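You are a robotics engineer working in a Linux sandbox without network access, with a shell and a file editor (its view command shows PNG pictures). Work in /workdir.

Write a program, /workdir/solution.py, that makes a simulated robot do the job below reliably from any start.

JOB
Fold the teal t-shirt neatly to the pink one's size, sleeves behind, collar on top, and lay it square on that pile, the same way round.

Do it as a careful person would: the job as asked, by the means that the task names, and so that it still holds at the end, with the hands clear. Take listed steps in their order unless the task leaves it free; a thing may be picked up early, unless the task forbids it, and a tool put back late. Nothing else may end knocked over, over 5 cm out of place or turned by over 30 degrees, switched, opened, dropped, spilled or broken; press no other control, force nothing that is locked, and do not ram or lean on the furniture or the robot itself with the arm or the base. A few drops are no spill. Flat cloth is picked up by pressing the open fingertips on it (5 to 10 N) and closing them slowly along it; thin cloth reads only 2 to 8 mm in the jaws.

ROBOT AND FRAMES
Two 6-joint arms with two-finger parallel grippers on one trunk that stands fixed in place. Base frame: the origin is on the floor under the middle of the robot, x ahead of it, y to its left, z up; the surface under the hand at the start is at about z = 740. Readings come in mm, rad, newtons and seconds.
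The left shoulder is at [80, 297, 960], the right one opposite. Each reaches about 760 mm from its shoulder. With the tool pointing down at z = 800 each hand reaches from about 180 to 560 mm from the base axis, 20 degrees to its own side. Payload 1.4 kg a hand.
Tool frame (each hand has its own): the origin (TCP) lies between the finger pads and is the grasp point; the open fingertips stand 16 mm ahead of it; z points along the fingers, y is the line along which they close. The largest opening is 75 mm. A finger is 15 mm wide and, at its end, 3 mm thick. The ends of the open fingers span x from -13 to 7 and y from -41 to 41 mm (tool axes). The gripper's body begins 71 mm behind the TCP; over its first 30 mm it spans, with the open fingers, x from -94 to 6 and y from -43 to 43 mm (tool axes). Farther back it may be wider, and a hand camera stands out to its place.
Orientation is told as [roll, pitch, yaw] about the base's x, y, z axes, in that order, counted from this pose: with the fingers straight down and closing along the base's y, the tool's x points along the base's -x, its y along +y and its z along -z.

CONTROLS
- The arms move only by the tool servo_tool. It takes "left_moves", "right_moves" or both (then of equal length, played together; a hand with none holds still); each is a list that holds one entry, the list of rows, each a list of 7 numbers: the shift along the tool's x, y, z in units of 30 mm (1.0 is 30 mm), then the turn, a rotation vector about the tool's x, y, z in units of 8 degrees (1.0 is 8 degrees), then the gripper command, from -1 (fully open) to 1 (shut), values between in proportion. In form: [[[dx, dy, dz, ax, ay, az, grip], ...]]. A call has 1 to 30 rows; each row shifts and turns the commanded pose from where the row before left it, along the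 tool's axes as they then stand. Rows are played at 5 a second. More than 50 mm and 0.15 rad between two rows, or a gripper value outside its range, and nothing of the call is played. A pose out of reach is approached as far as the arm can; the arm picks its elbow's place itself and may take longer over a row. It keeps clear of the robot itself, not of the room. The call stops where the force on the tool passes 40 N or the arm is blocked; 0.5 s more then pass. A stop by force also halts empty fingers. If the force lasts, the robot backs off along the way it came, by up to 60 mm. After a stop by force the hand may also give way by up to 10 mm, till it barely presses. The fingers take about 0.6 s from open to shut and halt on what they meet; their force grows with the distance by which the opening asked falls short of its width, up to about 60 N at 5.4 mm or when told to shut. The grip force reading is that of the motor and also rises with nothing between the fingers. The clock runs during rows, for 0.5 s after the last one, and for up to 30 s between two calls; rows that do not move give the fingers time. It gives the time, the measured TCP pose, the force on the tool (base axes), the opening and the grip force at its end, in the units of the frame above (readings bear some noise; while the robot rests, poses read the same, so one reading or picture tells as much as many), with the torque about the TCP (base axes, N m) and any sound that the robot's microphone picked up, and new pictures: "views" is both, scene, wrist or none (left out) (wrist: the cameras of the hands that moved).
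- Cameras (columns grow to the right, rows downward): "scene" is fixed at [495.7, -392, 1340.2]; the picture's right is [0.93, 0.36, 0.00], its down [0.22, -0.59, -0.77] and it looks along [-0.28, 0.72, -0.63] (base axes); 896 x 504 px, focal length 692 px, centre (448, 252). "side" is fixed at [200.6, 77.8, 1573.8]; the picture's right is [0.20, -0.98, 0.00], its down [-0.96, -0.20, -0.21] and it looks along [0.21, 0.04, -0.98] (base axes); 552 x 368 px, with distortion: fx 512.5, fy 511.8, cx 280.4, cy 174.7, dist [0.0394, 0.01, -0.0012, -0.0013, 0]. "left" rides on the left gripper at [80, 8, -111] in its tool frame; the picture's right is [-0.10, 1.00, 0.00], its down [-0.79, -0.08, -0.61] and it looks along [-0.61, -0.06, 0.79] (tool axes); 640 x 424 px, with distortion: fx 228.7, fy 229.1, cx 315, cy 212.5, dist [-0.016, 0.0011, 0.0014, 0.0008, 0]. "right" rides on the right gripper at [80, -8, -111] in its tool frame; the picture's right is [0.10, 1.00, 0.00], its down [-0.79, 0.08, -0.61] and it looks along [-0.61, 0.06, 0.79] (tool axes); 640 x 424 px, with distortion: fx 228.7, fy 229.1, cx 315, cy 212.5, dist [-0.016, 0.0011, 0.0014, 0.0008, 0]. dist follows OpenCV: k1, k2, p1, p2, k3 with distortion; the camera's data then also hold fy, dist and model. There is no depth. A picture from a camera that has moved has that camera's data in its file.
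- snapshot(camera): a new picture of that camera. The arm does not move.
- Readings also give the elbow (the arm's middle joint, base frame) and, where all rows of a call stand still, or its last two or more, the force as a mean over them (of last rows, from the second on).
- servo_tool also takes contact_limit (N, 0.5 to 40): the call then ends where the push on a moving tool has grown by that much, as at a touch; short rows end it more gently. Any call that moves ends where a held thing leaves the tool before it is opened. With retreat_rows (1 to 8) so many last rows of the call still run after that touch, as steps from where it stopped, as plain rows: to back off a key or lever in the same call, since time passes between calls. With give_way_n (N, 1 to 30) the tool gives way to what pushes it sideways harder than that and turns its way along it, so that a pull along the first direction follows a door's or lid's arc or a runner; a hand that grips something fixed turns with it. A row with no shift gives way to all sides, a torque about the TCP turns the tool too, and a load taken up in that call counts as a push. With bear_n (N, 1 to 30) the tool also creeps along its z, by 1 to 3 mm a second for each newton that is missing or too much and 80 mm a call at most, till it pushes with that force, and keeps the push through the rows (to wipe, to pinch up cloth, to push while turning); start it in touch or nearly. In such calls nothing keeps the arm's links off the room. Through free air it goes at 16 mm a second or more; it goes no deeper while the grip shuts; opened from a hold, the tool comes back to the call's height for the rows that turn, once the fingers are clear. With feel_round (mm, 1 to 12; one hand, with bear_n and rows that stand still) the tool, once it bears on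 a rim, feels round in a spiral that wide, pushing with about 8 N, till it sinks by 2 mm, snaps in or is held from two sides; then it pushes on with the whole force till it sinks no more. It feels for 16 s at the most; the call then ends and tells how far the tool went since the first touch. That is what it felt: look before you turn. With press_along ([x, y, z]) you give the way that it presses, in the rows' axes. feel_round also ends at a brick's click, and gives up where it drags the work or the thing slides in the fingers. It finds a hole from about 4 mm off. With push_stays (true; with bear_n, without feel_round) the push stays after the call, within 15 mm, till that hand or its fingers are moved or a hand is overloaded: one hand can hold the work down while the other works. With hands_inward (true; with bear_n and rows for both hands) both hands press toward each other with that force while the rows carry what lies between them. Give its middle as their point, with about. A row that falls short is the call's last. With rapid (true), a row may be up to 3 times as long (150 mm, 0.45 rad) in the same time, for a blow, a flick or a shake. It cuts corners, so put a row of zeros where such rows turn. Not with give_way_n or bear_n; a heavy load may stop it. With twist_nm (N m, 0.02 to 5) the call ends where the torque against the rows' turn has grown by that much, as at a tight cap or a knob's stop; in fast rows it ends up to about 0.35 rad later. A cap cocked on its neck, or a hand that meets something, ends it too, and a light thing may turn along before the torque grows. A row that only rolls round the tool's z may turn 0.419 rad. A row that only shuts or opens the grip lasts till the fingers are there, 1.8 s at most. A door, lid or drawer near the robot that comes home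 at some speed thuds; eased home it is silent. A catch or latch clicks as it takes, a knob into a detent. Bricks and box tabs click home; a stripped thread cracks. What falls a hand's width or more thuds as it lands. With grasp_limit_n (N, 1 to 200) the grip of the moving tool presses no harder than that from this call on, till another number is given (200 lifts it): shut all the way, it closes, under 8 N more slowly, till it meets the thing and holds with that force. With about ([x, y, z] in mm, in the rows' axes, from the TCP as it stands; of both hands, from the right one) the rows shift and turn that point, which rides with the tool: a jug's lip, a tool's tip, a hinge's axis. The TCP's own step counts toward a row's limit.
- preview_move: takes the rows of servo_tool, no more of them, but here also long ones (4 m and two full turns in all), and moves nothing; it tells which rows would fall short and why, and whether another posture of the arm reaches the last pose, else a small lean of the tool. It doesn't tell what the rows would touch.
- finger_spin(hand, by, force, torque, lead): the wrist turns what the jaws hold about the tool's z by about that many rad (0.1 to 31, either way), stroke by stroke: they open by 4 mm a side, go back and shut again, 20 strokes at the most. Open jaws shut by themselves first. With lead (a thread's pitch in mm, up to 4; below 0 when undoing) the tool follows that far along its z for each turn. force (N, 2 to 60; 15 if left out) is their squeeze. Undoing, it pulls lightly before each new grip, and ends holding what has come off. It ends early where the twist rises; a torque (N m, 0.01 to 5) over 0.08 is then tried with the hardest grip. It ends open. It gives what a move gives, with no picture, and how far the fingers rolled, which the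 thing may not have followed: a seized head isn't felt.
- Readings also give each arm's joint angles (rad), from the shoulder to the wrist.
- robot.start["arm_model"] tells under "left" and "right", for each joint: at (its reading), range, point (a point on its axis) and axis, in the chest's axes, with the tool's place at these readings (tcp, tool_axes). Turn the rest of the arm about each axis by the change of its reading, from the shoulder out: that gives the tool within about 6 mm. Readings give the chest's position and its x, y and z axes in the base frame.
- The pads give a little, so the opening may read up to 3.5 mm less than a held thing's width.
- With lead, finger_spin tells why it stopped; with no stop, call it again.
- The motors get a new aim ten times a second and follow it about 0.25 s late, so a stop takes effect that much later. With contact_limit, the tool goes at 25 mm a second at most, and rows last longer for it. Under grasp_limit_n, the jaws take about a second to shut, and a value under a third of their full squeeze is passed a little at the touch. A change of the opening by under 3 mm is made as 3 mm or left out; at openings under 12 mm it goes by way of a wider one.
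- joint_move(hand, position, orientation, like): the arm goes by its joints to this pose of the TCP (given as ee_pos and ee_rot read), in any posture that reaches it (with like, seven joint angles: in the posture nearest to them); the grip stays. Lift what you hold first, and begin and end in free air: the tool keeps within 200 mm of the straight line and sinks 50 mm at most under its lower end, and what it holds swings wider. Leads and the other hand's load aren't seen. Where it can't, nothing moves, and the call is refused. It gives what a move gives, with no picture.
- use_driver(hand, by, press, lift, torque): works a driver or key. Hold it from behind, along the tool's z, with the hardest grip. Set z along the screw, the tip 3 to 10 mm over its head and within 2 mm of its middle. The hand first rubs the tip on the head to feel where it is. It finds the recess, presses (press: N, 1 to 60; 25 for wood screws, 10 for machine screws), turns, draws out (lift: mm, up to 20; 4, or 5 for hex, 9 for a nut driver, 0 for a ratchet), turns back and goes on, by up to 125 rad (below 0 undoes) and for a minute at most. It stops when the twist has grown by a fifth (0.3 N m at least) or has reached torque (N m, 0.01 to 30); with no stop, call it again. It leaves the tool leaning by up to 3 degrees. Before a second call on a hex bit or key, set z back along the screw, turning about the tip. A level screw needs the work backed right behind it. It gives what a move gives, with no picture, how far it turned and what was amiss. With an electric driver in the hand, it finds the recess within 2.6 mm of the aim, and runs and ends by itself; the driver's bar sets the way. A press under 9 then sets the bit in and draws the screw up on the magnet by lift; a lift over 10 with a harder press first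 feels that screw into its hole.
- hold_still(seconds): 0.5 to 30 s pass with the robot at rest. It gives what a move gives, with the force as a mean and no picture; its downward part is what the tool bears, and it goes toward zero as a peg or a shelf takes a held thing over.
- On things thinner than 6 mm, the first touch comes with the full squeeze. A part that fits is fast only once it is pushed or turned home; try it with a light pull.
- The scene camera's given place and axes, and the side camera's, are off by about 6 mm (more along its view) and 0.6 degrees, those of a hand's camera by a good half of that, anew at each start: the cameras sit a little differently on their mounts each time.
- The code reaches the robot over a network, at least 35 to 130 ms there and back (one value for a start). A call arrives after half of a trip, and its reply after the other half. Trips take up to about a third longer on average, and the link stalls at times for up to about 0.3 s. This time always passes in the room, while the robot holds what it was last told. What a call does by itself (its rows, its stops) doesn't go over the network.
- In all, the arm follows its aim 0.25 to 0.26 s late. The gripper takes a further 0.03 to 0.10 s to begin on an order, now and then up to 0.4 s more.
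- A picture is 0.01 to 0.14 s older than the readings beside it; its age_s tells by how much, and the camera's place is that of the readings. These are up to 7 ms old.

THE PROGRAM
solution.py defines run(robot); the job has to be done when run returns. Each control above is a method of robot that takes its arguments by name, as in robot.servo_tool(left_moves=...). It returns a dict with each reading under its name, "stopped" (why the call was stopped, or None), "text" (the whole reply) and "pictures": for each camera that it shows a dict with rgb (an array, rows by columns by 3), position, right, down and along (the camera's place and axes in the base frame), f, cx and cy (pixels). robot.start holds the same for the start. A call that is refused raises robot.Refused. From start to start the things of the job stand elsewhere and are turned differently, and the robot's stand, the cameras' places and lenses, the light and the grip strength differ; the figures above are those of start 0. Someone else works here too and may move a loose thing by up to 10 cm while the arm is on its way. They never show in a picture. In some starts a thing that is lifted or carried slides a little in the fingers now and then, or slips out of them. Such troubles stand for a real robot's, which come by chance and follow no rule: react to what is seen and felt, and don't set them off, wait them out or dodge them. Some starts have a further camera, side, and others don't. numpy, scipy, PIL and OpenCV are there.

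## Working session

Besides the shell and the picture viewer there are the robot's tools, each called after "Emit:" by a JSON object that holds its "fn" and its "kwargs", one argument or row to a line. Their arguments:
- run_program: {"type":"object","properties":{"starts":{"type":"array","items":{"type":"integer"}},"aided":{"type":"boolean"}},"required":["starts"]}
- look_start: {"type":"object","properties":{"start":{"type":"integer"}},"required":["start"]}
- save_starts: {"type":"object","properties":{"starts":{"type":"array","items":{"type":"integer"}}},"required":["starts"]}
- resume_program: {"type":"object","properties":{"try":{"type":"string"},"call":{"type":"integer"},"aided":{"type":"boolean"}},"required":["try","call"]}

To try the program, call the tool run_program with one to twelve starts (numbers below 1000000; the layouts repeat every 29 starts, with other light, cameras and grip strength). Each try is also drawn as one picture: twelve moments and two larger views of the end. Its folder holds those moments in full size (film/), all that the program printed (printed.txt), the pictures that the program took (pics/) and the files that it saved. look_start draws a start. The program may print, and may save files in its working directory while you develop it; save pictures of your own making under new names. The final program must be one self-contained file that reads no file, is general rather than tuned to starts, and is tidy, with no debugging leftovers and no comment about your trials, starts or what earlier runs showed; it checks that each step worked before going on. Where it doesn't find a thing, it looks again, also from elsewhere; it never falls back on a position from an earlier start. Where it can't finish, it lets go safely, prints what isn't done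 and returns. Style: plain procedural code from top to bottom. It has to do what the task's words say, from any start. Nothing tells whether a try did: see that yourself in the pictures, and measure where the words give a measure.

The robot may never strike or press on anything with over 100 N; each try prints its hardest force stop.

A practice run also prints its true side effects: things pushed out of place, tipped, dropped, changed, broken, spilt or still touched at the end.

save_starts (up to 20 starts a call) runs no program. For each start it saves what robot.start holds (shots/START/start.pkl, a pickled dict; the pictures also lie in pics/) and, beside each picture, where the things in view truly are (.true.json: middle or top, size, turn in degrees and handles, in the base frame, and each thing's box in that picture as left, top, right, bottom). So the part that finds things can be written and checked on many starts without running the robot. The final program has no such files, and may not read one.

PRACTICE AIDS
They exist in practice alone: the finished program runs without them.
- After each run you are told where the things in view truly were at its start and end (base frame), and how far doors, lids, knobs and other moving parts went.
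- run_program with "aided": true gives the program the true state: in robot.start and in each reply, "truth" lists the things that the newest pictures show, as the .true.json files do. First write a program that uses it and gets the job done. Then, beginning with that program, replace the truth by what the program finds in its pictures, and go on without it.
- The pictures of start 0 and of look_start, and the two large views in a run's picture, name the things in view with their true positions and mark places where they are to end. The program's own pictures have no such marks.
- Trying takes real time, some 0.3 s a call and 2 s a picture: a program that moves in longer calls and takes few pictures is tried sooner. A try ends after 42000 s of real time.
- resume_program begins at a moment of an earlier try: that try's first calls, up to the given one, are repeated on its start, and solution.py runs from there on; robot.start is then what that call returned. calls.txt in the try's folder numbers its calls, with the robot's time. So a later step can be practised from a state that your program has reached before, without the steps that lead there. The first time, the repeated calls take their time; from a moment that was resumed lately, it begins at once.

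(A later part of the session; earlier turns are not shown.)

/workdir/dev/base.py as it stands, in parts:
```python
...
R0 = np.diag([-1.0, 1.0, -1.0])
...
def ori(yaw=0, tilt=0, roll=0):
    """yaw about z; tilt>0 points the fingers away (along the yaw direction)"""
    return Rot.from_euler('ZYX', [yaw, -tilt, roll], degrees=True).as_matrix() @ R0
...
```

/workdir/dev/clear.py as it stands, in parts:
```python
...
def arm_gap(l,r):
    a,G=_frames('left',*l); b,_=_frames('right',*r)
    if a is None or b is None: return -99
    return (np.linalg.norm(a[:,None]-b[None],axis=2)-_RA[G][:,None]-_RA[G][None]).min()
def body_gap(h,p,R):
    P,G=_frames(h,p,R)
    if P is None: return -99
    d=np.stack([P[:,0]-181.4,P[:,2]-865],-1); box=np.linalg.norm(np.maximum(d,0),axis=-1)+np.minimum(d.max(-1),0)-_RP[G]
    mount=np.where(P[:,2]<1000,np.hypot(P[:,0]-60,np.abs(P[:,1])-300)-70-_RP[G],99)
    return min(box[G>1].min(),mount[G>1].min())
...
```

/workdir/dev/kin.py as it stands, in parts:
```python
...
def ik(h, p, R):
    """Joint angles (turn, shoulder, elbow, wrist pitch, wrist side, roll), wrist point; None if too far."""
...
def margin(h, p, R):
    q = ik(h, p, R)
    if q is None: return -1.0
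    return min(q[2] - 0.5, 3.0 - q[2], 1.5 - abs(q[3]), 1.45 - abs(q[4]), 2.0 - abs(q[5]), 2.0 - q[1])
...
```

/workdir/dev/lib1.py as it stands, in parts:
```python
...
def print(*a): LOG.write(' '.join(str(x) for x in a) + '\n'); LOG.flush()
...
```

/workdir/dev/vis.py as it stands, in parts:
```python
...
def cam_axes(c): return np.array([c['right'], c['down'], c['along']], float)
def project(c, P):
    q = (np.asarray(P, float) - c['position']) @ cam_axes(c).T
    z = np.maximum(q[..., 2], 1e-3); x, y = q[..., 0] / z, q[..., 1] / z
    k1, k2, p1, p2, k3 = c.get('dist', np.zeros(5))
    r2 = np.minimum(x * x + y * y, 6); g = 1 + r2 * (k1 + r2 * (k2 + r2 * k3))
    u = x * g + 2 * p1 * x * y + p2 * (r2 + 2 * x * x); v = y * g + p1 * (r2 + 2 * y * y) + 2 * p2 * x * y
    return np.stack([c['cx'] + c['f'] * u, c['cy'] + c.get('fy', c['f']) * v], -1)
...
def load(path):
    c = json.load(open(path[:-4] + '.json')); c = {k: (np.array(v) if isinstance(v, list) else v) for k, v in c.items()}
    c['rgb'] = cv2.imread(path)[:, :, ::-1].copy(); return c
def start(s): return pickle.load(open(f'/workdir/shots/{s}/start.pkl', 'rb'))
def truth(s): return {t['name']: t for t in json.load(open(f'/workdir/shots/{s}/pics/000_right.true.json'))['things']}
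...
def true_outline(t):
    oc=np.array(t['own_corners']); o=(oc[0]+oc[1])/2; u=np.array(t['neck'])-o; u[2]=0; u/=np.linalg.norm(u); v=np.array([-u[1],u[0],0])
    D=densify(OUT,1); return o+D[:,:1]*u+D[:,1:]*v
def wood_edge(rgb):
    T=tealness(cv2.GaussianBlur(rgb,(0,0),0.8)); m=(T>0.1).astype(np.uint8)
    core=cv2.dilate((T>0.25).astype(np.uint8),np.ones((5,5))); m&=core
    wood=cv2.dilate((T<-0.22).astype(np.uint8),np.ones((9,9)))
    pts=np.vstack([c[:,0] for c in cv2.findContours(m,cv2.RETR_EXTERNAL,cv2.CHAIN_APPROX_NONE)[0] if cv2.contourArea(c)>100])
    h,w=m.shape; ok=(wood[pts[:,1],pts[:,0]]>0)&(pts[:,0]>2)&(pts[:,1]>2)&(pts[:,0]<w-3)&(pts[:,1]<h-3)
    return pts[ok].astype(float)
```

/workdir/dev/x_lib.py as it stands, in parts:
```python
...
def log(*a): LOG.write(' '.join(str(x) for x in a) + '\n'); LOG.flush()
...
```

```bash
cd /workdir/dev; cat base.py | head -30; cat > t4.py <<'E'
from vis import *
from scipy.optimize import least_squares
from scipy.spatial import cKDTree
import re
np.set_printoptions(precision=1,suppress=True,linewidth=200)
exec(open('base.py').read()); exec(open('kin.py').read())
DOWN=np.diag([-1.,1,-1])
def moved(c,x,piv):
    R=Rot.from_rotvec(np.radians(x[:3])).as_matrix(); d=dict(c)
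    for k in('right','down','along'): d[k]=R@c[k]
    d['position']=piv+R@(c['position']-piv)+x[3:]; return d
out=[]
for s in (18,13,15,28,3):
    P=true_outline(truth(s)['teal t-shirt']); d=start(s)
    L=[l for l in open(f'../runs/009_start{s}/log.txt') if ' view ' in l]
    for h in('left','right'):
        c0=d['pictures'][h]; R0=Rot.from_euler('xyz',d[h+'_ee_rot']).as_matrix()@DOWN
        M=R0.T@cam_axes(c0).T; off=R0.T@(np.array(c0['position'])-d[h+'_ee_pos'])
        import glob
        files=sorted(glob.glob(f'../runs/009_start{s}/pics/*_{h}.png'))[:17]; xl=np.zeros(6)
        for f in files:
            c=load(f) if '000_' not in f else c0; R=cam_axes(c).T@M.T; piv=c['position']-R@off
            try: e=wood_edge(c['rgb'])
            except ValueError: continue
            if len(e)<150: continue
            def res(x): return np.r_[cKDTree(project(moved(c,x,piv),P)).query(e)[0], x[3:]/10]
            best=None
            for x in (np.zeros(6),xl):
                for fs in (20,5,1): r=least_squares(res,x,loss='soft_l1' if fs>1 else 'cauchy',f_scale=fs,x_scale=[1,1,1,5,5,5]); x=r.x
                if best is None or r.cost<best.cost: best=r
            x=xl=best.x; q=ik(h,piv,R); sd=np.sqrt(np.diag(np.linalg.inv(best.jac.T@best.jac)))
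            out.append(dict(s=s,h=h,x=x,q=q,p=piv,R=R,res=np.median(res(x)),H=best.jac.T@best.jac,n=len(e)))
            if s==18: print(s,h[0],f[-13:-4],piv,np.degrees(q).round(),'rot',x[:3],'tool',R.T@x[:3],'tcp',x[3:],'res %.1f'%np.median(res(x)),len(e))
pickle.dump(out,open('/tmp/errs.pkl','wb'))
E
time python3 t4.py
```

```text
import time, pickle
import numpy as np, cv2
from scipy.spatial.transform import Rotation as Rot, Slerp
np.set_printoptions(precision=1, suppress=True, linewidth=200)
R0 = np.diag([-1.0, 1.0, -1.0])
HANDS = ('left', 'right')
def pose(r, h):
    return np.array(r[h + '_ee_pos'], float), Rot.from_euler('xyz', r[h + '_ee_rot']).as_matrix() @ R0
def ori(yaw=0, tilt=0, roll=0):
    """yaw about z; tilt>0 points the fingers away (along the yaw direction)"""
    return Rot.from_euler('ZYX', [yaw, -tilt, roll], degrees=True).as_matrix() @ R0
def grip(w): return float(np.clip(1 - 2 * w / 75.0, -1, 1))
def rows_for(p0, Ra, path):
    rows = []
    for p, R, w in path:
        rows.append([*(Ra.T @ (p - p0) / 30.0), *(Rot.from_matrix(Ra.T @ R).as_rotvec() / np.radians(8)), grip(w)])
        p0, Ra = p, R
    return [[float(v) for v in r] for r in rows]
def line(p0, Ra, p1, Rb, w, n):
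    rv = Rot.from_matrix(Ra.T @ Rb).as_rotvec()
    return [(p0 + (p1 - p0) * t, Ra @ Rot.from_rotvec(rv * t).as_matrix(), w) for t in np.arange(1, n + 1) / n]
def show(tag, r, hands=HANDS):
    for h in hands:
        print('%-10s t=%.1f %s' % (tag, r['clock'], h[0]), np.array(r[h + '_ee_pos']), np.degrees(r[h + '_ee_rot']), 'F', np.array(r[h + '_ft_force']), 'w', r[h + '_grip_width'], 'gf', r[h + '_grasp_force'], r['stopped'] or '')
18 l /000_left [337.2 309.7 951.5] [ 1. 11. 99. 70.  0.  2.] rot [-0.1 -0.7 -1. ] tool [ 0.1 -0.7  1. ] tcp [0.4 0.3 0.9] res 0.4 1026
18 l /001_left [429.5 255.8 928.5] [-7. 33. 74. 73.  0. -2.] rot [-0.2  0.2 -1. ] tool [0.2 0.2 1. ] tcp [12.5  1.6 -1.3] res 0.6 753
18 l /002_left [293.5 225.9 921.3] [-18.  -9. 125.  51.  11. -38.] rot [ 0.2 -0.6 -0.9] tool [ 0.3 -0.7  0.8] tcp [-0.5  1.8  0.2] res 0.5 919
18 l /003_left [445.3 279.8 829.8] [  1.  27. 106.  36. -22.  64.] rot [ 0.  -0.8 -0.8] tool [-0.3 -0.3  1.1] tcp [ 3.7 -3.7  0. ] res 0.6 771
18 l /005_left [482.  264.6 838.7] [ -2.  32.  96.  37. -16.  45.] rot [-0.1 -0.7 -0.8] tool [-0.2 -0.5  0.9] tcp [ 3.1  0.2 -0.4] res 0.5 619
18 l /006_left [272.8 218.3 821.6] [ -9.  11. 133.  40.  -4. -55.] rot [-0.1 -1.  -1.1] tool [ 0.6 -0.6  1.1] tcp [ 0.1  2.  -1.3] res 0.4 784
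18 l /008_left [482.6 258.  887.9] [-6. 31. 85. 49. -7. 26.] rot [-0.9  0.3 -1. ] tool [ 1.2 -0.2  0.7] tcp [16.9  1.6 -5.1] res 0.6 751
18 l /009_left [396.5 247.  815.8] [ -9.  33. 100.  46.  -0.   2.] rot [-6.4 -0.2 -0.8] tool [ 6.2 -1.4  0.7] tcp [ 36.9  20.9 -18. ] res 0.6 738
18 l /011_left [432.3 225.3 817.9] [-10.  39.  89.  50.   0. -12.] rot [ 11.4 -14.1   1.5] tool [-10.9 -14.5  -1.2] tcp [  8.3 -50.5   9.1] res 11.1 963
18 l /012_left [435.5 277.9 951.1] [  1.  26.  79.  75.   3. -68.] rot [-32.6  26.7  29.4] tool [-15.   40.2 -28.3] tcp [  72.   192.4 -120.7] res 17.4 853
18 l /014_left [275.2 221.1 984.6] [-17. -10. 111.  74.  10. -65.] rot [ 0.2 -0.6 -0.7] tool [ 0.5 -0.5  0.6] tcp [-2.   1.2  0.8] res 0.4 707
18 l /015_left [476.5 236.8 918.3] [ -7.  27.  85.  55. -17.  51.] rot [-0.1 -0.4 -0.9] tool [ 0.  -0.3  0.9] tcp [4.7 0.8 0.2] res 0.5 674
18 l /017_left [422.5 227.6 827.7] [-16.  23. 112.  32.  24. -63.] rot [ 0.1 -0.5 -1.9] tool [ 1.2 -0.4  1.6] tcp [ 1.1  6.3 -1.6] res 0.5 630
18 l /018_left [418.5 259.6 876.1] [-13.  29.  92.  60.   1.  53.] rot [-0.6 -0.4 -0.7] tool [-0.2 -0.7  0.7] tcp [ 3.   0.2 -2. ] res 0.6 1081
18 l /020_left [554.2 266.2 808.6] [ -4.  55.  61.  54.  11. -49.] rot [-87.9  55.9  30.5] tool [ 11.7 102.2 -34.5] tcp [  43.3   93.5 -134.1] res 13.6 953
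18 l /021_left [544.2 272.8 830.5] [ -1.  62.  44.  70.   3. -38.] rot [-61.9  65.7  11.1] tool [  9.7  89.7 -11.5] tcp [  58.5  102.4 -131.5] res 10.2 930
18 l /023_left [365.1 281.1 886.8] [-6. 23. 99. 61.  0. 18.] rot [-0.7 -0.6 -0.8] tool [ 0.4 -0.8  0.8] tcp [ 2.1  1.7 -1.7] res 0.4 751
18 r 000_right [272.5 -12.3 952.7] [48. 25. 80. 74.  0. 48.] rot [-1.3  0.3 -0.9] tool [1.3 0.3 0.9] tcp [ 2.5 -1.8  3.4] res 0.4 898
18 r 001_right [261.9 -65.4 944.6] [ 51.   1. 112.  50.  -9.  24.] rot [-0.4  0.3 -1. ] tool [0.6 0.4 0.8] tcp [ 0.2 -3.9  1. ] res 0.3 576
18 r 002_right [375.9 -47.  893.2] [ 40.  32.  82.  58.   5. -34.] rot [-0.5  0.2 -0.3] tool [0.  0.6 0.3] tcp [ 0.8 -0.6 -0.5] res 0.7 807
18 r 003_right [451.  -87.5 891.2] [ 28.  36.  77.  52.   4. -11.] rot [-0.1  0.4 -1. ] tool [0.1 0.3 1. ] tcp [ 0.4  0.5 -1.3] res 0.5 925
18 r 005_right [ 417.4 -114.1  811.5] [28. 49. 74. 59. -0. -7.] rot [-2.1  0.6 -0.9] tool [1.3 1.7 1. ] tcp [ -0.2 -11.8  17.7] res 0.5 648
18 r 006_right [ 509.1 -140.9  849.1] [ 15.  35.  91.  29.  24. -40.] rot [ 0.3  1.1 -0.5] tool [-0.6  0.2  1.1] tcp [ 5.9  2.2 -3. ] res 0.6 836
18 r 008_right [ 330.5 -142.1  992.8] [30.  4. 96. 64.  1. -3.] rot [-0.1  0.3 -1. ] tool [0.2 0.3 1. ] tcp [-1.  -3.9  1.1] res 0.3 591
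18 r 009_right [307.5 -49.7 834.5] [ 41.  29. 102.  47.  -2.  50.] rot [  4.  -25.1  36.2] tool [ -9.8 -24.1 -35.8] tcp [  62.2  126.4 -140.7] res 15.7 703
18 r 011_right [349.8 -81.  924.7] [37. 28. 81. 68.  0.  0.] rot [-0.5  0.1 -1. ] tool [0.4 0.4 1. ] tcp [ 0.1 -2.  -0.5] res 0.3 591
18 r 012_right [ 356.7 -127.9  939.6] [28. 26. 82. 73.  0. 14.] rot [-0.7  0.6 -0.7] tool [0.5 0.7 0.7] tcp [ 4.3 -1.3  3.1] res 0.4 748
18 r 014_right [ 465.3 -103.4  985.5] [ 25.  39.  49.  80.  13. -49.] rot [-0.5  0.4 -0.4] tool [-0.2  0.6  0.5] tcp [-0.2  0.1  1.2] res 0.6 684
18 r 015_right [363.4 -56.6 838.8] [ 41.  18. 119.  15. -11.  21.] rot [ 0.3  0.5 -1.5] tool [0.4 0.4 1.5] tcp [14.1 -0.3 -5.8] res 0.5 674
18 r 017_right [359.3 -80.5 836.7] [ 37.  21. 114.  26.  -7.  18.] rot [ 0.4  0.3 -1.5] tool [0.1 0.2 1.5] tcp [17.3  2.1 -8.5] res 0.5 692
18 r 018_right [ 464.  -101.5  842.3] [ 23.  27. 106.  15.  12. -20.] rot [ 0.1  0.6 -0.7] tool [0.  0.4 0.9] tcp [ 2.6  2.4 -1.8] res 0.6 934
18 r 020_right [471.6 -95.9 868.9] [ 25.  37.  80.  47.  14. -40.] rot [-0.3  0.7 -0.7] tool [-0.3  0.5  0.8] tcp [ 3.7 -0.3 -1. ] res 0.7 906
18 r 021_right [ 398.2 -123.7  875.3] [ 28.  23. 100.  42.  -2.   8.] rot [-1.2  0.5 -1.4] tool [1.3 0.9 1.1] tcp [-11.6  -6.2  11.5] res 0.6 658
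18 r 023_right [346.6 -47.1 921.2] [ 43.  26.  85.  61.   3. -26.] rot [-0.6 -0.1 -0.7] tool [0.4 0.5 0.7] tcp [-0.  -2.8 -0.3] res 0.7 752
real	5m0.015s
user	4m59.710s
sys	0m0.368s
```

```bash
cd /workdir/dev; cat > t5.py <<'E'
import pickle, numpy as np
np.set_printoptions(precision=1,suppress=True,linewidth=200)
D=pickle.load(open('/tmp/errs.pkl','rb'))
def jac(d):
    q=d['q']; p=d['p']; R=d['R']; side=1 if d['h']=='left' else -1
    e=np.array([np.cos(q[0]),np.sin(q[0]),0]); a=np.array([-e[1],e[0],0]); up=np.array([0,0,1.]); dd=lambda t:e*np.sin(t)+up*np.cos(t)
    B=np.array([60,300*side,960.]); S=B+20*e; E=S+264*dd(q[1]); W=E+252.3*dd(q[1]+q[2]-0.24); pitch=q[1]+q[2]+q[3]; V=W+74*dd(pitch); b=dd(pitch-np.pi/2)
    ax=[up,a,a,a,b,R[:,2]]; pt=[B,S,E,W,V,V]
    return np.array([np.r_[x,np.radians(np.cross(x,p-c))] for x,c in zip(ax,pt)]).T
for s in (18,13,15,28,3):
  for h in('left','right'):
    L=[d for d in D if d['s']==s and d['h']==h and d['res']<1.0 and d['q'] is not None]
    print('==',s,h,len(L))
    def fit(feat,prior):
        A=0;b=0
        for d in L:
            F=feat(d); W=np.linalg.inv(np.linalg.inv(d['H'])*100+np.diag([.15,.15,.15,1,1,1])**2); A=A+F.T@W@F; b=b+F.T@W@d['x']
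        th=np.linalg.solve(A+np.diag(1/np.array(prior)**2),b); r=np.array([d['x']-feat(d)@th for d in L]); return th,r
    tool=lambda d:np.block([[d['R'],np.zeros((3,3))],[np.zeros((3,3)),d['R']]])
    for name,feat,prior in (('tool',tool,[5]*3+[20]*3),('joint',jac,[3]*6),('joint+mount',lambda d:np.c_[jac(d),tool(d)],[3]*6+[.4]*3+[4]*3)):
        th,r=fit(feat,prior); print('  %-12s'%name,th,'med|res|',np.median(abs(r),0))
    if s in(13,15):
        for d in L: print('     ',np.degrees(d['q']).round(),d['x'],'tool',d['R'].T@d['x'][:3],d['R'].T@d['x'][3:])
E
python3 t5.py
```

```text
== 18 left 13
  tool         [ 0.6  0.1  0.9 -7.1  4.7  2.1] med|res| [0.4 0.6 0.2 5.  4.4 1. ]
  joint        [ 0.1  1.4 -1.9  0.4 -0.1  0.9] med|res| [0.1 0.5 0.1 6.3 1.4 1.2]
  joint+mount  [ 0.3  0.5 -1.3  0.6 -0.3  1.2  0.6  0.1 -0.  -3.8  3.5  4.4] med|res| [0.5 0.6 0.2 6.6 2.  0.9]
== 18 right 16
  tool         [ 0.1  0.8  0.9 -2.5 -3.2  1.2] med|res| [0.3 0.3 0.2 3.8 2.  1.9]
  joint        [-0.6  1.4 -3.   2.8 -0.2  0.3] med|res| [0.5 0.5 0.2 3.5 3.1 3.9]
  joint+mount  [-0.8 -0.4 -1.8  2.9  0.1  0.1  0.1  0.  -0.  -1.9  1.8  9.8] med|res| [0.3 0.3 0.2 2.6 2.1 2.4]
== 13 left 15
  tool         [ 0.8 -0.7  3.4  0.8  2.7 -5.8] med|res| [0.5 0.4 0.1 3.7 0.9 1.3]
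  joint        [ 0.5 -1.2  0.2  0.2 -1.3  4. ] med|res| [0.1 0.3 0.1 3.1 1.3 1.6]
  joint+mount  [ 0.3 -0.2 -0.6  0.3 -1.2  3.8  0.1 -0.4  0.1  2.2  2.1 -2.5] med|res| [0.2 0.3 0.1 3.7 1.6 1.2]
      [-2.  4. 97. 78.  1. -2.] [-0.9 -1.  -3.5 -4.5 -0.3  9.2] tool [ 0.9 -1.   3.5] [ 4.5 -0.2 -9.2]
      [-12.  -7. 116.  55.   6. -21.] [-0.  -0.3 -3.5 -0.4  0.3  6.6] tool [ 1.1 -0.3  3.3] [-1.5  0.3 -6.4]
      [ -7.   2. 118.  47.   4. -13.] [-0.1 -0.2 -3.7  4.  -0.4  7.1] tool [ 1.  -0.2  3.5] [-5.5 -0.8 -6. ]
      [-17.  -5. 137.  19.   6. -12.] [ 0.7 -0.4 -3.7  2.8  3.   4.7] tool [ 1.2 -0.3  3.6] [-4.6  3.2 -2.8]
      [  1.  23. 114.  38.   4. -47.] [-0.9 -0.4 -3.9 -2.  -1.8  6.6] tool [1.3 0.4 3.7] [ 1.9  0.3 -6.9]
      [-12.  18. 118.  38.  -0.   4.] [-1.2 -0.9 -3.6 -0.6  3.2  4.8] tool [ 1.2 -1.1  3.5] [ 1.   2.9 -4.9]
      [ -4.  47.  72.  43. -10.  31.] [ 1.8 -2.  -1.2 -7.6 -4.1 10.4] tool [-2.1 -0.5  2.1] [ -0.2  -7.8 -11.1]
      [-15.  11. 118.  48.   7. -74.] [-1.  -0.2 -3.7 -5.2  0.1  5.9] tool [1.2 0.8 3.6] [ 1.8  4.5 -6.2]
      [-26.   4. 130.  40.  23. -73.] [ 0.1  0.7 -3.6 -8.2 -1.4  3.5] tool [1.  0.4 3.5] [ 4.6  5.2 -5.9]
      [-20.  16.  89.  75.   3.  62.] [-1.5  0.6 -3.4  6.1  0.1  7. ] tool [ 0.6 -1.4  3.5] [-0.5  6.2 -6.9]
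      [-14.   1. 103.  64.   0.  -1.] [-0.7 -1.  -4.  -4.6  2.1  6.5] tool [ 1.2 -1.1  3.8] [ 3.5  1.  -7.4]
      [ -6.  17. 100.  59. -12.  69.] [-1.2 -0.7 -3.5  9.5  1.8  7.1] tool [ 0.4 -1.3  3.5] [-2.3  9.5 -6.9]
      [-20.   3. 117.  55.  -0.   2.] [-1.1 -0.8 -3.7 -3.1  1.8  5.8] tool [ 1.1 -1.1  3.6] [ 3.   0.6 -6.1]
      [-11.  -4. 135.  49.  -2. -99.] [-0.7 -1.4 -3.7 -6.8 -1.4  3.2] tool [1.3 0.6 3.8] [ 1.7  6.7 -3.1]
      [-14.  46.  70.  61.  -3.  47.] [-0.8  0.3 -3.6  9.7  1.4  3.5] tool [ 0.9 -0.6  3.5] [-3.7  9.2 -3.1]
== 13 right 15
  tool         [-0.5  1.7  4.   6.3 -8.   5.9] med|res| [1.1 1.1 0.2 5.5 5.9 6.2]
  joint        [-1.8  0.2  0.2  1.8  0.5  2.5] med|res| [0.3 0.7 0.5 3.2 4.  3.1]
  joint+mount  [-1.5 -1.1  2.1  0.9  0.5  2.8 -0.   0.6  0.1 -6.1 -4.1  1.8] med|res| [0.5 0.6 0.5 4.4 4.5 3.5]
      [46. 20. 87. 73. -0. 46.] [ -2.3   1.8  -4.2  -1.7 -11.4   4.5] tool [2.4 1.8 4.2] [  1.7 -11.3  -4.5]
      [ 33.  27. 105.  35.   7. -29.] [ -0.7   3.3  -3.7  -2.6 -14.8  -1. ] tool [-1.6  2.1  4.2] [14.2 -4.6 -2.6]
      [34. 19. 73. 71. -1.  4.] [ -0.4   3.1  -3.6  -3.9 -11.8   2. ] tool [-0.1  2.9  3.7] [ 8.4 -8.3 -4.5]
      [42. 23. 96. 45. -8. 25.] [  0.1   3.4  -3.8  15.9 -14.7  -8.5] tool [0.3 3.2 4. ] [ -7.8 -18.6  11.5]
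      [ 31. -10. 119.  55.  19. -48.] [ -0.5   3.9  -3.1  -3.6 -18.3  -3. ] tool [-2.2  1.1  4.4] [18.1  0.8 -5.2]
      [32. 45. 77. 37. -1.  4.] [  0.4   3.7  -3.4   7.3 -10.3  -5.2] tool [-0.7  3.   4. ] [  0.4 -12.5   5.4]
      [ 26.  12. 117.  28.   3.  -9.] [  0.6   3.5  -3.4  -4.8 -12.5  -2.8] tool [-0.9  2.5  4.1] [11.4 -7.4 -1.8]
      [33. 34. 89. 45. -5. 28.] [-0.7  1.  -4.6 -1.1 -7.9 -7.2] tool [1.6 1.  4.3] [ 3.3 -7.9  6.5]
      [ 21.  46.  55.  63.   6. -23.] [  2.5   3.5  -4.5   9.3  -1.6 -24.1] tool [-2.7  0.7  5.5] [ 2.1 -7.4 24.7]
      [ 43.  29.  69.  81.   2. -49.] [ -1.4   2.8  -3.7   7.6 -19.5   3. ] tool [-2.7  1.2  3.8] [19.7 -6.7 -3.7]
      [47. 28. 88. 64. -0. 14.] [-12.5   1.2  -4.3   1.9   0.6  94.3] tool [9.9 7.7 4.3] [ -1.6  -0.9 -94.4]
      [ 24.  37.  75.  65.   4. -55.] [ -0.1   3.   -3.4   1.1 -12.1   0.8] tool [-2.6  0.7  3.6] [11.6 -3.3 -1.8]
      [ 28.  25.  81.  69.  19. -71.] [ -0.7   4.2  -3.3   4.5 -18.   -0.9] tool [-2.8  0.   4.5] [17.7 -1.5 -5.5]
      [ 26.  26. 101.  27.   2.  -2.] [  0.9   3.6  -3.4   1.4 -10.   -5.7] tool [-0.8  2.7  4.2] [ 5.7 -9.5  3.5]
      [ 41.   0. 135.  13. -10.  15.] [  0.3   2.9  -3.4  -4.1 -15.1  -7. ] tool [0.7 2.5 3.6] [ 12.1 -12.2   0.5]
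== 15 left 13
  tool         [ 0.7  0.7  3.1 -2.2  4.9  3.2] med|res| [0.2 1.4 0.2 6.2 2.4 0.9]
  joint        [-0.   2.1 -2.4  1.6 -0.4  3. ] med|res| [0.5 0.5 0.2 5.1 3.1 1.1]
  joint+mount  [-0.3  1.6 -2.7  2.2 -0.3  2.8  0.3 -0.2  0.   0.6  3.2  4.4] med|res| [0.3 0.7 0.1 5.3 1.8 0.7]
      [ -2.  32.  85.  62. -18.  89.] [-1.1  0.5 -2.8  5.  -0.1 -3.7] tool [ 1.3 -1.2  2.5] [1.1 5.  3.6]
      [-10.  13. 127.  33.  -6.  40.] [-0.4  0.7 -3.2  3.4  1.8 -3.1] tool [1.3 0.1 3.1] [-0.2  3.8  3.1]
      [-12.  25.  86.  65.   1. -11.] [-0.5  2.2 -3.7 11.1  3.3 -2.2] tool [0.8 2.2 3.6] [-10.8   3.5   3. ]
      [ -9.  25.  97.  53.   1. -17.] [-0.4  2.1 -3.1  9.7  3.3 -2.6] tool [0.4 2.2 3.1] [-9.7  2.   3.6]
      [ -0.  11. 106.  64.  -1. -71.] [-0.7  1.6 -3.3  4.2 -3.1  1.6] tool [-1.3  1.2  3.2] [ 1.5 -5.  -1.5]
      [-6. 31. 94. 44.  2. -8.] [-0.2  2.7 -3.3 13.4  3.9 -3.9] tool [0.8 2.7 3.2] [-12.4   3.6   6.6]
      [-13.  -8. 109.  62.   2. -10.] [ 0.5  1.6 -3.4  6.8  3.6 -3.1] tool [0.6 1.7 3.4] [-5.5  3.9  4.8]
      [ -5.  17.  87.  70.   6. -47.] [-0.6  0.7 -4.1 -1.9  3.  -4.7] tool [0.5 0.9 4.1] [0.  3.5 4.7]
      [ -5.  17. 126.  20.  -8.  26.] [-0.5  1.1 -3.2 18.   1.9 -6.6] tool [2.  0.6 2.7] [-11.4  11.1  10.8]
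      [-15.  31.  86.  60.  -6.  53.] [-0.2  1.9 -3.3 10.1  1.8 -3.2] tool [2.2 0.5 3. ] [-1.7 10.   3.4]
      [-15.  34.  99.  41.  13. -66.] [ 1.   2.4 -1.5 -9.  -7.6  4.3] tool [-2.1  0.7  2.1] [10.1  2.4 -7. ]
      [ -7.  24.  85.  71.   1. -99.] [ 0.1  1.3 -3.5  0.4 -2.2 -2.2] tool [-1.2 -0.1  3.5] [ 2.3 -0.4  2.1]
      [ -7. -25. 123.  62.   0.  -0.] [ 0.5  0.6 -3.3 -2.6  1.4 -2.4] tool [0.7 0.7 3.3] [3.4 1.1 1.4]
== 15 right 14
  tool         [ 0.8 -1.6 -5.3 -5.1 -5.7 -8.4] med|res| [0.2 1.1 0.5 2.9 6.  7.4]
  joint        [ 0.3 -3.1  4.7 -5.1  0.5 -4.4] med|res| [0.9 0.3 0.3 5.1 4.8 2.9]
  joint+mount  [  1.9  -0.2   4.   -6.5   0.2  -3.2   0.3   0.2   0.    0.9  -9.6 -20.4] med|res| [0.1 0.6 0.5 3.8 4.3 1.9]
      [49. 28. 76. 76. -0. 49.] [ 1.7 -2.5  4.2 -7.2  5.9  1.1] tool [-1.7 -2.5 -4.2] [ 7.2  5.9 -1.1]
      [ 36.  20.  99.  47.  21. -55.] [ 1.5 -4.2  4.1  5.7  8.5  3.2] tool [ 2.1 -1.3 -5.5] [-8.7 -6.2  0.6]
      [ 35.  25.  67.  71.  16. -43.] [ 1.2 -4.2  3.6  3.8  4.5  3.8] tool [ 2.2 -2.  -4.8] [-6.2 -3.  -1.5]
      [ 41.  19. 101.  46.   6. -21.] [ 1.2 -3.8  4.3  2.3  6.3  1.7] tool [ 1.6 -2.8 -4.9] [-6.8  0.9  0.1]
      [ 36.  39.  54.  80.   6. -40.] [ 1.2 -3.1  4.9  5.   8.1  1.3] tool [ 1.9 -2.  -5.2] [-9.2 -2.8  0.1]
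      [ 26.   5. 124.  37.  27. -60.] [ 1.3 -5.3  4.5  5.2  6.4  2.1] tool [ 2.4 -1.2 -6.5] [-6.7 -5.2  1.3]
      [ 22.  29.  91.  37.  26. -46.] [ 0.4 -4.8  4.3  9.5  7.4  2.8] tool [ 1.2 -1.8 -6.1] [-9.7 -6.9  3.4]
      [ 25.  57.  36.  80.   5. -39.] [ 0.9 -3.1  4.5  8.2  4.2 -0.6] tool [ 1.8 -2.2 -4.8] [-7.2 -5.6  1.7]
      [ 38.   6. 109.  44.   4.  -8.] [ 0.7 -3.6  4.1  2.4  2.6  5.1] tool [ 0.5 -2.9 -4.6] [-5.1  0.1 -3.5]
      [ 31.  -3. 113.  53.  19. -50.] [ 1.2 -4.8  4.5  3.6  4.7  3.9] tool [ 2.3 -1.8 -6. ] [-6.3 -3.  -1.4]
      [ 44.  18. 111.  37.  13. -41.] [ 1.6 -3.3  4.7  8.6  7.3  3.5] tool [ 1.5 -1.8 -5.5] [-8.6 -8.1 -0.8]
      [ 25.  11. 137.  -2.   8. -12.] [ 11.3   0.6  15.5  45.7 -56.5 -10. ] tool [-16.3  -6.7  -7.5] [  6.6 -72.7   7.5]
      [ 28.  19. 117.  23.  -0.   0.] [ -1.1  -3.8   3.3 -22.5 -10.8  17.6] tool [ 1.3 -2.8 -4.1] [ 16.9   0.8 -25.5]
      [ 27.  32.  95.  41.  12. -45.] [ 1.  -3.9  4.7  9.8  6.4  0.5] tool [ 1.9 -2.  -5.5] [-8.7 -7.6  2.1]
== 28 left 12
  tool         [-1.5  1.6  0.9  0.4  2.4 -3.1] med|res| [0.9 0.8 0.2 2.5 2.2 2.8]
  joint        [-0.6  0.7 -1.8  2.8  2.   0.3] med|res| [0.3 0.2 0.2 2.2 2.3 1.5]
  joint+mount  [-0.4  0.7 -2.5  3.4  2.3  0.4  0.2  0.1  0.   2.1 -3.3  2.2] med|res| [0.1 0.2 0.2 1.7 1.9 1.6]
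== 28 right 16
  tool         [-0.9  1.4  4.2  4.9 -1.8 16.1] med|res| [1.  1.4 0.4 2.6 5.6 5.7]
  joint        [-0.6  2.9 -2.6  2.9 -0.4  3.2] med|res| [0.4 0.3 0.5 2.7 5.4 2.7]
  joint+mount  [-0.9  0.6 -1.   3.7  0.   2.8 -0.2 -0.2  0.1 -6.2 -5.7 13. ] med|res| [0.3 0.2 0.4 1.6 1.7 0.8]
== 3 left 16
  tool         [1.8 4.6 1.  5.3 7.7 2.6] med|res| [3.2 2.  0.4 4.7 3.3 4.5]
  joint        [ 1.5  4.1 -4.8  6.3 -0.9  2.8] med|res| [0.3 0.7 0.4 3.9 3.6 3.6]
  joint+mount  [ 0.8  4.3 -5.4  6.2 -0.3  2.1  0.7  0.5  0.   4.5  2.5  0.3] med|res| [0.6 0.4 0.4 2.8 2.2 3.4]
== 3 right 16
  tool         [-0.8  2.   0.8  2.6 -6.9  7.3] med|res| [0.7 1.  0.4 3.3 4.5 5.2]
  joint        [-1.2  2.  -1.9  2.5 -0.2 -0.3] med|res| [0.3 0.4 0.7 2.  4.2 2.3]
  joint+mount  [-1.   1.3  0.1  1.3 -0.2 -0.3 -0.3  0.1  0.  -6.5 -6.7 -4.1] med|res| [0.3 0.3 0.5 2.3 3.  2.4]
```

```bash
cd /workdir/dev; cat > s1.py <<'E'
exec(open('base.py').read()); exec(open('kin.py').read()); exec(open('clear.py').read())
import itertools
def P(tip,yaw,tilt): R=ori(yaw,tilt); return np.array(tip,float)-16*R[:,2],R
hd=lambda a:np.array([np.cos(np.radians(a)),np.sin(np.radians(a))])
for phi,c in ((90,(365,110)),(90,(385,120)),(75,(385,120)),(60,(420,120)),(45,(450,130))):
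  for half in (50,60,70):
    gl=np.r_[c+half*hd(phi+90),745]; gr=np.r_[c-half*hd(phi+90),745]
    def opts(h,g):
        o=[]
        for tw in range(-45,46,15):
            for t in range(-10,41,5):
                p=P(g,phi-90+tw,t)
                if margin(h,*p)>0.06 and body_gap(h,*p)>5: o.append((tw,t,p))
        return o
    L,R=opts('left',gl),opts('right',gr); res=[]
    for l,r in sorted(itertools.product(L,R),key=lambda x:x[0][0]**2+x[1][0]**2+1.5*x[0][1]**2+1.5*x[1][1]**2):
        g=arm_gap(l[2],r[2])
        if g>15:
            res.append((l[:2],r[:2],round(g)))
            if len(res)>2: break
    print(phi,c,half,res)
E
python3 s1.py; sed -n '/C down/,/C lift/p' ../runs/009_start26/log.txt | cut -c1-330
```

```text
90 (365, 110) 50 [((-30, 35), (30, 15), 18), ((-30, 40), (30, 15), 28), ((-30, 40), (30, 20), 27)]
90 (365, 110) 60 [((-30, 30), (30, 15), 21), ((-45, 30), (30, 15), 19), ((-30, 30), (45, 15), 21)]
90 (365, 110) 70 [((-45, 30), (15, 20), 17), ((-45, 35), (15, 20), 27), ((-45, 30), (30, 20), 26)]
90 (385, 120) 50 [((-15, 40), (30, 20), 22), ((-15, 40), (30, 25), 18), ((15, 40), (30, 25), 17)]
90 (385, 120) 60 [((-15, 35), (30, 20), 25), ((-15, 35), (30, 25), 18), ((-30, 35), (30, 20), 27)]
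90 (385, 120) 70 [((-30, 35), (15, 25), 28), ((-30, 30), (30, 25), 16), ((30, 30), (30, 25), 16)]
75 (385, 120) 50 [((0, 40), (30, 20), 17), ((-15, 40), (30, 20), 22), ((-30, 35), (30, 20), 17)]
75 (385, 120) 60 [((0, 30), (30, 20), 15), ((-15, 30), (30, 20), 17), ((15, 30), (30, 20), 15)]
75 (385, 120) 70 [((0, 25), (30, 20), 18), ((-15, 25), (30, 20), 18), ((-15, 30), (30, 20), 33)]
60 (420, 120) 50 [((-15, 35), (30, 25), 17), ((-15, 30), (45, 20), 16), ((0, 40), (30, 25), 20)]
60 (420, 120) 60 [((-15, 30), (30, 25), 19), ((0, 35), (30, 25), 25), ((-15, 25), (45, 20), 17)]
60 (420, 120) 70 [((0, 25), (30, 25), 16), ((-15, 25), (30, 25), 21), ((-15, 30), (15, 30), 16)]
45 (450, 130) 50 [((0, 40), (45, 30), 31), ((-15, 40), (45, 30), 31), ((15, 40), (45, 30), 26)]
45 (450, 130) 60 [((0, 30), (45, 30), 16), ((-15, 30), (45, 30), 16), ((15, 30), (45, 30), 15)]
45 (450, 130) 70 [((0, 25), (45, 30), 19), ((-15, 25), (45, 30), 19), ((15, 25), (45, 30), 18)]
 22 C down    t=52.6 l [340.3 156.7 761.1] [  0. -28. -38.] F [-3.  2.  2.] w 42.1 0.1 
 22 C down    t=52.6 r [505.8 111.7 762.7] [  3. -31.   3.] F [2. 2. 1.] w 42.1 0.1 
 23 C press   t=54.9 l [347.7 153.4 748.1] [  0. -29. -38.] F [-1.  1.  6.] w 42.1 0.0 
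 23 C press   t=54.9 r [510.7 117.1 752.4] [  4. -32.   3.] F [-7. -7.  3.] w 42.1 0.1 
 24 C shut    t=58.0 l [360.  147.4 750.7] [  1. -32. -38.] F [-3.  0.  0.] w 8.2 0.5 stopped in row 6 (left hand): the held thing left the tool; the commanded pose is now the measured one
 24 C shut    t=58.0 r [524.7 125.  757. ] [  6. -35.   1.] F [ 1.  1. -0.] w 7.8 1.2 stopped in row 6 (left hand): the held thing left the tool; the commanded pose is now the measured one
   !! stopped in row 6 (left hand): the held thing left the tool; the commanded pose is now the measured one
 25 C lift    t=61.3 l [ 358.5  126.7 1019.9] [ -0. -28. -37.] F [ 0.  1. -3.] w 3.1 55.4 
```

```bash
cd /workdir/dev; cat > t6.py <<'E'
import re,numpy as np
np.set_printoptions(precision=0,suppress=True,linewidth=200)
def parse(l):
    m=re.match(r'\s*(\d+) (.*?)\s+t=([\d.]+) (\w) \[(.*?)\] \[(.*?)\] F \[(.*?)\] w ([\d.]+) ([\d.]+)(.*)',l)
    if m: return dict(n=int(m[1]),tag=m[2],t=float(m[3]),h=m[4],p=np.array(m[5].split(),float),r=np.array(m[6].split(),float),F=np.array(m[7].split(),float),w=float(m[8]),stop=m[10].strip())
rows=[]
for s in (18,13,15,28,3):
    L=open(f'../runs/009_start{s}/log.txt').read().split('TRIAL'); 
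    for a,b in zip(L[:-1],L[1:]):
        op,force,step=map(float,b.split()[:3]); E=[e for e in map(parse,a.split('\n')) if e]
        for h in 'lr':
            g=lambda tag:[e for e in E if e['h']==h and e['tag']==tag][-1]
            o,p,c=g('over'),g('T press'),g('T shut'); rad=o['p'][:2]-[60,300 if h=='l' else -300]; r=np.linalg.norm(rad); rad/=r; tan=np.array([-rad[1],rad[0]])
            rel=o['r'][2]-np.degrees(np.arctan2(rad[1],rad[0])); d=lambda e:np.array([(e['p']-o['p'])[:2]@rad,(e['p']-o['p'])[:2]@tan])
            rows.append((round(-o['r'][1]/9)*9,f"{s:2d}{h} r={r:.0f} rel={rel:4.0f} tilt={-o['r'][1]:3.0f} op={op:.0f} F={force:.0f} st={step:.0f} press d={d(p)} z={p['p'][2]:.0f} Fz={p['F'][2]:.0f} | shut d={d(c)} z={c['p'][2]:.0f} Fz={c['F'][2]:.0f} dt={c['t']-p['t']:.1f} dtilt={o['r'][1]-c['r'][1]:.0f} w={c['w']} {c['stop'][:20]}"))
for r in sorted(rows): print(r[1])
E
python3 t6.py
```

```text
 3l r=260 rel=  -1 tilt=  1 op=42 F=5 st=4 press d=[-2.  1.] z=741 Fz=5 | shut d=[-2.  1.] z=740 Fz=9 dt=4.5 dtilt=0 w=3.0 
 3l r=319 rel=  79 tilt=  1 op=26 F=8 st=8 press d=[-0. -1.] z=743 Fz=6 | shut d=[ 6. -2.] z=741 Fz=10 dt=11.6 dtilt=-1 w=0.2 
 3r r=448 rel=  27 tilt=  1 op=42 F=5 st=4 press d=[ 2. -1.] z=748 Fz=3 | shut d=[ 3. -1.] z=747 Fz=6 dt=4.5 dtilt=0 w=3.7 
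 3r r=489 rel=  31 tilt=  1 op=26 F=8 st=8 press d=[0. 0.] z=747 Fz=4 | shut d=[ 2. -1.] z=746 Fz=10 dt=11.6 dtilt=0 w=2.6 
13l r=287 rel=  78 tilt=  1 op=26 F=5 st=8 press d=[-1. -0.] z=740 Fz=6 | shut d=[ 0. -2.] z=740 Fz=8 dt=6.8 dtilt=-1 w=3.7 
13l r=344 rel=  -2 tilt=  1 op=42 F=8 st=8 press d=[1. 1.] z=742 Fz=5 | shut d=[2. 1.] z=741 Fz=10 dt=3.8 dtilt=0 w=3.2 
13l r=387 rel=  -6 tilt=  1 op=26 F=8 st=4 press d=[ 1. -0.] z=744 Fz=4 | shut d=[ 2. -0.] z=742 Fz=11 dt=6.9 dtilt=0 w=1.2 
13r r=459 rel= -51 tilt=  1 op=26 F=5 st=8 press d=[-1. -0.] z=745 Fz=3 | shut d=[2. 0.] z=744 Fz=7 dt=6.8 dtilt=0 w=1.5 
13r r=502 rel=  34 tilt=  4 op=42 F=8 st=8 press d=[3. 0.] z=746 Fz=3 | shut d=[ 8. -1.] z=744 Fz=10 dt=3.8 dtilt=1 w=3.2 
13r r=507 rel= -41 tilt=  3 op=26 F=8 st=4 press d=[4. 0.] z=744 Fz=2 | shut d=[11.  4.] z=742 Fz=11 dt=6.9 dtilt=0 w=2.0 
15l r=241 rel= -10 tilt=  1 op=50 F=5 st=4 press d=[-1.  0.] z=742 Fz=5 | shut d=[-3. -4.] z=741 Fz=8 dt=8.9 dtilt=-1 w=3.8 
15l r=248 rel=  78 tilt=  0 op=50 F=5 st=8 press d=[-1. -0.] z=742 Fz=7 | shut d=[ 2. -3.] z=741 Fz=7 dt=8.1 dtilt=-0 w=3.0 
15l r=308 rel=  78 tilt=  1 op=50 F=8 st=4 press d=[2. 0.] z=743 Fz=6 | shut d=[12. -4.] z=741 Fz=11 dt=6.1 dtilt=-1 w=6.2 
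15l r=351 rel=  73 tilt=  1 op=42 F=8 st=8 press d=[ 5. -1.] z=744 Fz=4 | shut d=[12. -4.] z=742 Fz=10 dt=7.6 dtilt=-1 w=3.5 
15r r=406 rel= -54 tilt=  1 op=50 F=5 st=4 press d=[ 1. -0.] z=744 Fz=5 | shut d=[8. 2.] z=743 Fz=7 dt=8.9 dtilt=0 w=3.5 
15r r=438 rel= -56 tilt=  0 op=50 F=5 st=8 press d=[-1.  1.] z=745 Fz=3 | shut d=[1. 2.] z=744 Fz=8 dt=8.1 dtilt=0 w=3.4 
15r r=473 rel= -49 tilt=  1 op=50 F=8 st=4 press d=[1. 0.] z=745 Fz=4 | shut d=[7. 3.] z=744 Fz=9 dt=6.1 dtilt=0 w=3.8 
15r r=479 rel=  37 tilt=  1 op=42 F=8 st=8 press d=[ 0. -0.] z=745 Fz=3 | shut d=[ 3. -1.] z=743 Fz=10 dt=7.6 dtilt=0 w=3.4 
18l r=310 rel=  -9 tilt=  1 op=26 F=5 st=8 press d=[0. 1.] z=741 Fz=5 | shut d=[ 1. -1.] z=741 Fz=8 dt=6.7 dtilt=0 w=1.7 
18l r=313 rel=  -4 tilt=  0 op=42 F=5 st=4 press d=[ 1. -0.] z=742 Fz=5 | shut d=[ 1. -2.] z=741 Fz=8 dt=9.1 dtilt=1 w=3.4 
18r r=445 rel=  29 tilt=  1 op=26 F=5 st=8 press d=[ 0. -0.] z=744 Fz=3 | shut d=[ 2. -1.] z=743 Fz=7 dt=6.7 dtilt=0 w=0.2 
18r r=475 rel= -52 tilt=  1 op=42 F=5 st=4 press d=[0. 2.] z=744 Fz=2 | shut d=[8. 4.] z=743 Fz=8 dt=9.1 dtilt=0 w=3.8 
28l r=301 rel=  -7 tilt=  1 op=50 F=8 st=4 press d=[-0.  0.] z=742 Fz=6 | shut d=[-1. -7.] z=740 Fz=11 dt=4.9 dtilt=0 w=3.2 
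28l r=309 rel=  79 tilt=  1 op=34 F=8 st=4 press d=[-0.  1.] z=744 Fz=7 | shut d=[ 6. -2.] z=743 Fz=11 dt=3.9 dtilt=-1 w=2.0 
28r r=440 rel= -48 tilt=  1 op=50 F=8 st=4 press d=[ 1. -0.] z=747 Fz=4 | shut d=[12.  6.] z=745 Fz=10 dt=4.9 dtilt=0 w=3.0 
28r r=471 rel=  31 tilt=  1 op=34 F=8 st=4 press d=[-1. -0.] z=747 Fz=4 | shut d=[ 1. -2.] z=746 Fz=9 dt=3.9 dtilt=0 w=3.4 
 3l r=249 rel=  72 tilt= 25 op=42 F=8 st=8 press d=[1. 1.] z=751 Fz=10 | shut d=[10. -0.] z=749 Fz=10 dt=7.4 dtilt=1 w=1.8 
 3l r=364 rel=  74 tilt= 25 op=26 F=5 st=8 press d=[0. 1.] z=750 Fz=6 | shut d=[3. 1.] z=749 Fz=7 dt=6.8 dtilt=1 w=3.0 
 3l r=427 rel= -15 tilt= 28 op=50 F=8 st=8 press d=[8. 0.] z=755 Fz=7 | shut d=[21. -1.] z=755 Fz=10 dt=3.6 dtilt=4 w=3.8 
 3l r=440 rel= -10 tilt= 28 op=34 F=5 st=8 press d=[4. 0.] z=755 Fz=7 | shut d=[12. -1.] z=755 Fz=8 dt=3.6 dtilt=3 w=2.2 
 3r r=420 rel=  29 tilt= 25 op=42 F=8 st=8 press d=[ 6. -0.] z=753 Fz=7 | shut d=[15.  2.] z=753 Fz=10 dt=7.4 dtilt=3 w=3.2 
 3r r=493 rel= -42 tilt= 25 op=26 F=5 st=8 press d=[3. 0.] z=753 Fz=4 | shut d=[10.  0.] z=752 Fz=7 dt=6.8 dtilt=1 w=0.0 
 3r r=560 rel= -27 tilt= 28 op=50 F=8 st=8 press d=[ 6. -0.] z=754 Fz=5 | shut d=[23.  0.] z=754 Fz=8 dt=3.6 dtilt=4 w=3.4 
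 3r r=581 rel= -30 tilt= 28 op=34 F=5 st=8 press d=[ 5. -0.] z=756 Fz=4 | shut d=[17.  1.] z=755 Fz=7 dt=3.6 dtilt=3 w=3.0 
13l r=278 rel=  -8 tilt= 26 op=34 F=5 st=4 press d=[7. 0.] z=744 Fz=4 | shut d=[16. -2.] z=743 Fz=8 dt=8.3 dtilt=3 w=2.7 
13l r=456 rel= -16 tilt= 28 op=50 F=5 st=8 press d=[4. 0.] z=744 Fz=2 | shut d=[18. -3.] z=742 Fz=9 dt=8.2 dtilt=3 w=3.7 
13l r=461 rel= -11 tilt= 27 op=34 F=8 st=4 press d=[9. 0.] z=744 Fz=3 | shut d=[26. -1.] z=742 Fz=10 dt=4.9 dtilt=5 w=2.9 
13r r=431 rel=  30 tilt= 25 op=34 F=5 st=4 press d=[-0.  1.] z=749 Fz=8 | shut d=[10.  4.] z=750 Fz=8 dt=8.3 dtilt=2 w=2.9 
13r r=569 rel= -27 tilt= 28 op=50 F=5 st=8 press d=[ 5. -2.] z=753 Fz=4 | shut d=[21. -1.] z=752 Fz=6 dt=8.2 dtilt=4 w=3.6 
13r r=595 rel= -28 tilt= 28 op=34 F=8 st=4 press d=[ 7. -2.] z=753 Fz=4 | shut d=[28. -3.] z=752 Fz=9 dt=4.9 dtilt=5 w=2.7 
15l r=420 rel= -16 tilt= 28 op=50 F=8 st=4 press d=[7. 1.] z=748 Fz=5 | shut d=[22. -2.] z=746 Fz=10 dt=4.4 dtilt=5 w=3.2 
15l r=423 rel= -10 tilt= 27 op=34 F=5 st=4 press d=[3. 0.] z=747 Fz=5 | shut d=[14. -2.] z=747 Fz=7 dt=8.5 dtilt=3 w=2.9 
15r r=534 rel= -29 tilt= 28 op=50 F=8 st=4 press d=[ 3. -0.] z=743 Fz=2 | shut d=[30.  0.] z=740 Fz=7 dt=4.4 dtilt=5 w=3.4 
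15r r=560 rel= -31 tilt= 27 op=34 F=5 st=4 press d=[3. 1.] z=742 Fz=4 | shut d=[23.  2.] z=741 Fz=7 dt=8.5 dtilt=4 w=3.2 
18l r=373 rel=  77 tilt= 25 op=34 F=8 st=8 press d=[ 1. -0.] z=744 Fz=5 | shut d=[10.  1.] z=744 Fz=10 dt=7.8 dtilt=1 w=4.8 
18l r=420 rel=  74 tilt= 25 op=42 F=5 st=8 press d=[1. 0.] z=746 Fz=4 | shut d=[5. 2.] z=744 Fz=7 dt=7.6 dtilt=1 w=2.9 
18l r=484 rel= -14 tilt= 27 op=42 F=5 st=8 press d=[3. 1.] z=745 Fz=2 | shut d=[21. -1.] z=744 Fz=8 dt=12.2 dtilt=5 w=2.7 
18l r=489 rel= -11 tilt= 27 op=42 F=5 st=4 press d=[4. 1.] z=745 Fz=3 | shut d=[18. -3.] z=744 Fz=7 dt=9.1 dtilt=4 w=3.6 
18r r=505 rel=  34 tilt= 25 op=34 F=8 st=8 press d=[ 6. -0.] z=748 Fz=4 | shut d=[20.  1.] z=747 Fz=10 dt=7.8 dtilt=3 w=4.2 
18r r=509 rel=  40 tilt= 25 op=42 F=5 st=8 press d=[3. 1.] z=747 Fz=4 | shut d=[15.  2.] z=747 Fz=7 dt=7.6 dtilt=3 w=4.2 
18r r=567 rel= -26 tilt= 28 op=42 F=5 st=8 press d=[ 5. -1.] z=748 Fz=3 | shut d=[26. -2.] z=748 Fz=6 dt=12.2 dtilt=5 w=4.2 
18r r=592 rel= -27 tilt= 27 op=42 F=5 st=4 press d=[ 6. -1.] z=749 Fz=3 | shut d=[24. -0.] z=748 Fz=8 dt=9.1 dtilt=5 w=3.1 
28l r=369 rel=  -1 tilt= 26 op=50 F=5 st=4 press d=[5. 0.] z=749 Fz=5 | shut d=[17. -3.] z=749 Fz=9 dt=5.8 dtilt=3 w=2.8 
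28l r=409 rel=  -5 tilt= 26 op=50 F=8 st=8 press d=[ 6. -0.] z=749 Fz=6 | shut d=[22. -2.] z=748 Fz=11 dt=8.8 dtilt=4 w=3.2 
28l r=480 rel= -14 tilt= 28 op=26 F=5 st=4 press d=[3. 2.] z=749 Fz=6 | shut d=[17. -0.] z=749 Fz=8 dt=12.8 dtilt=4 w=3.2 
28l r=482 rel= -10 tilt= 26 op=50 F=5 st=4 press d=[ 4. -2.] z=749 Fz=6 | shut d=[16. -6.] z=749 Fz=7 dt=4.8 dtilt=4 w=3.2 
28r r=508 rel= -45 tilt= 25 op=50 F=5 st=4 press d=[ 4. -1.] z=754 Fz=4 | shut d=[18. -0.] z=755 Fz=7 dt=5.8 dtilt=3 w=3.2 
28r r=520 rel=  41 tilt= 26 op=50 F=8 st=8 press d=[ 7. -1.] z=753 Fz=4 | shut d=[24.  2.] z=752 Fz=10 dt=8.8 dtilt=4 w=3.6 
28r r=575 rel= -25 tilt= 27 op=26 F=5 st=4 press d=[ 6. -1.] z=755 Fz=2 | shut d=[20. -2.] z=754 Fz=8 dt=12.8 dtilt=5 w=2.4 
28r r=605 rel= -27 tilt= 29 op=50 F=5 st=4 press d=[1. 0.] z=756 Fz=4 | shut d=[21.  4.] z=757 Fz=4 dt=4.8 dtilt=4 w=3.0 
```

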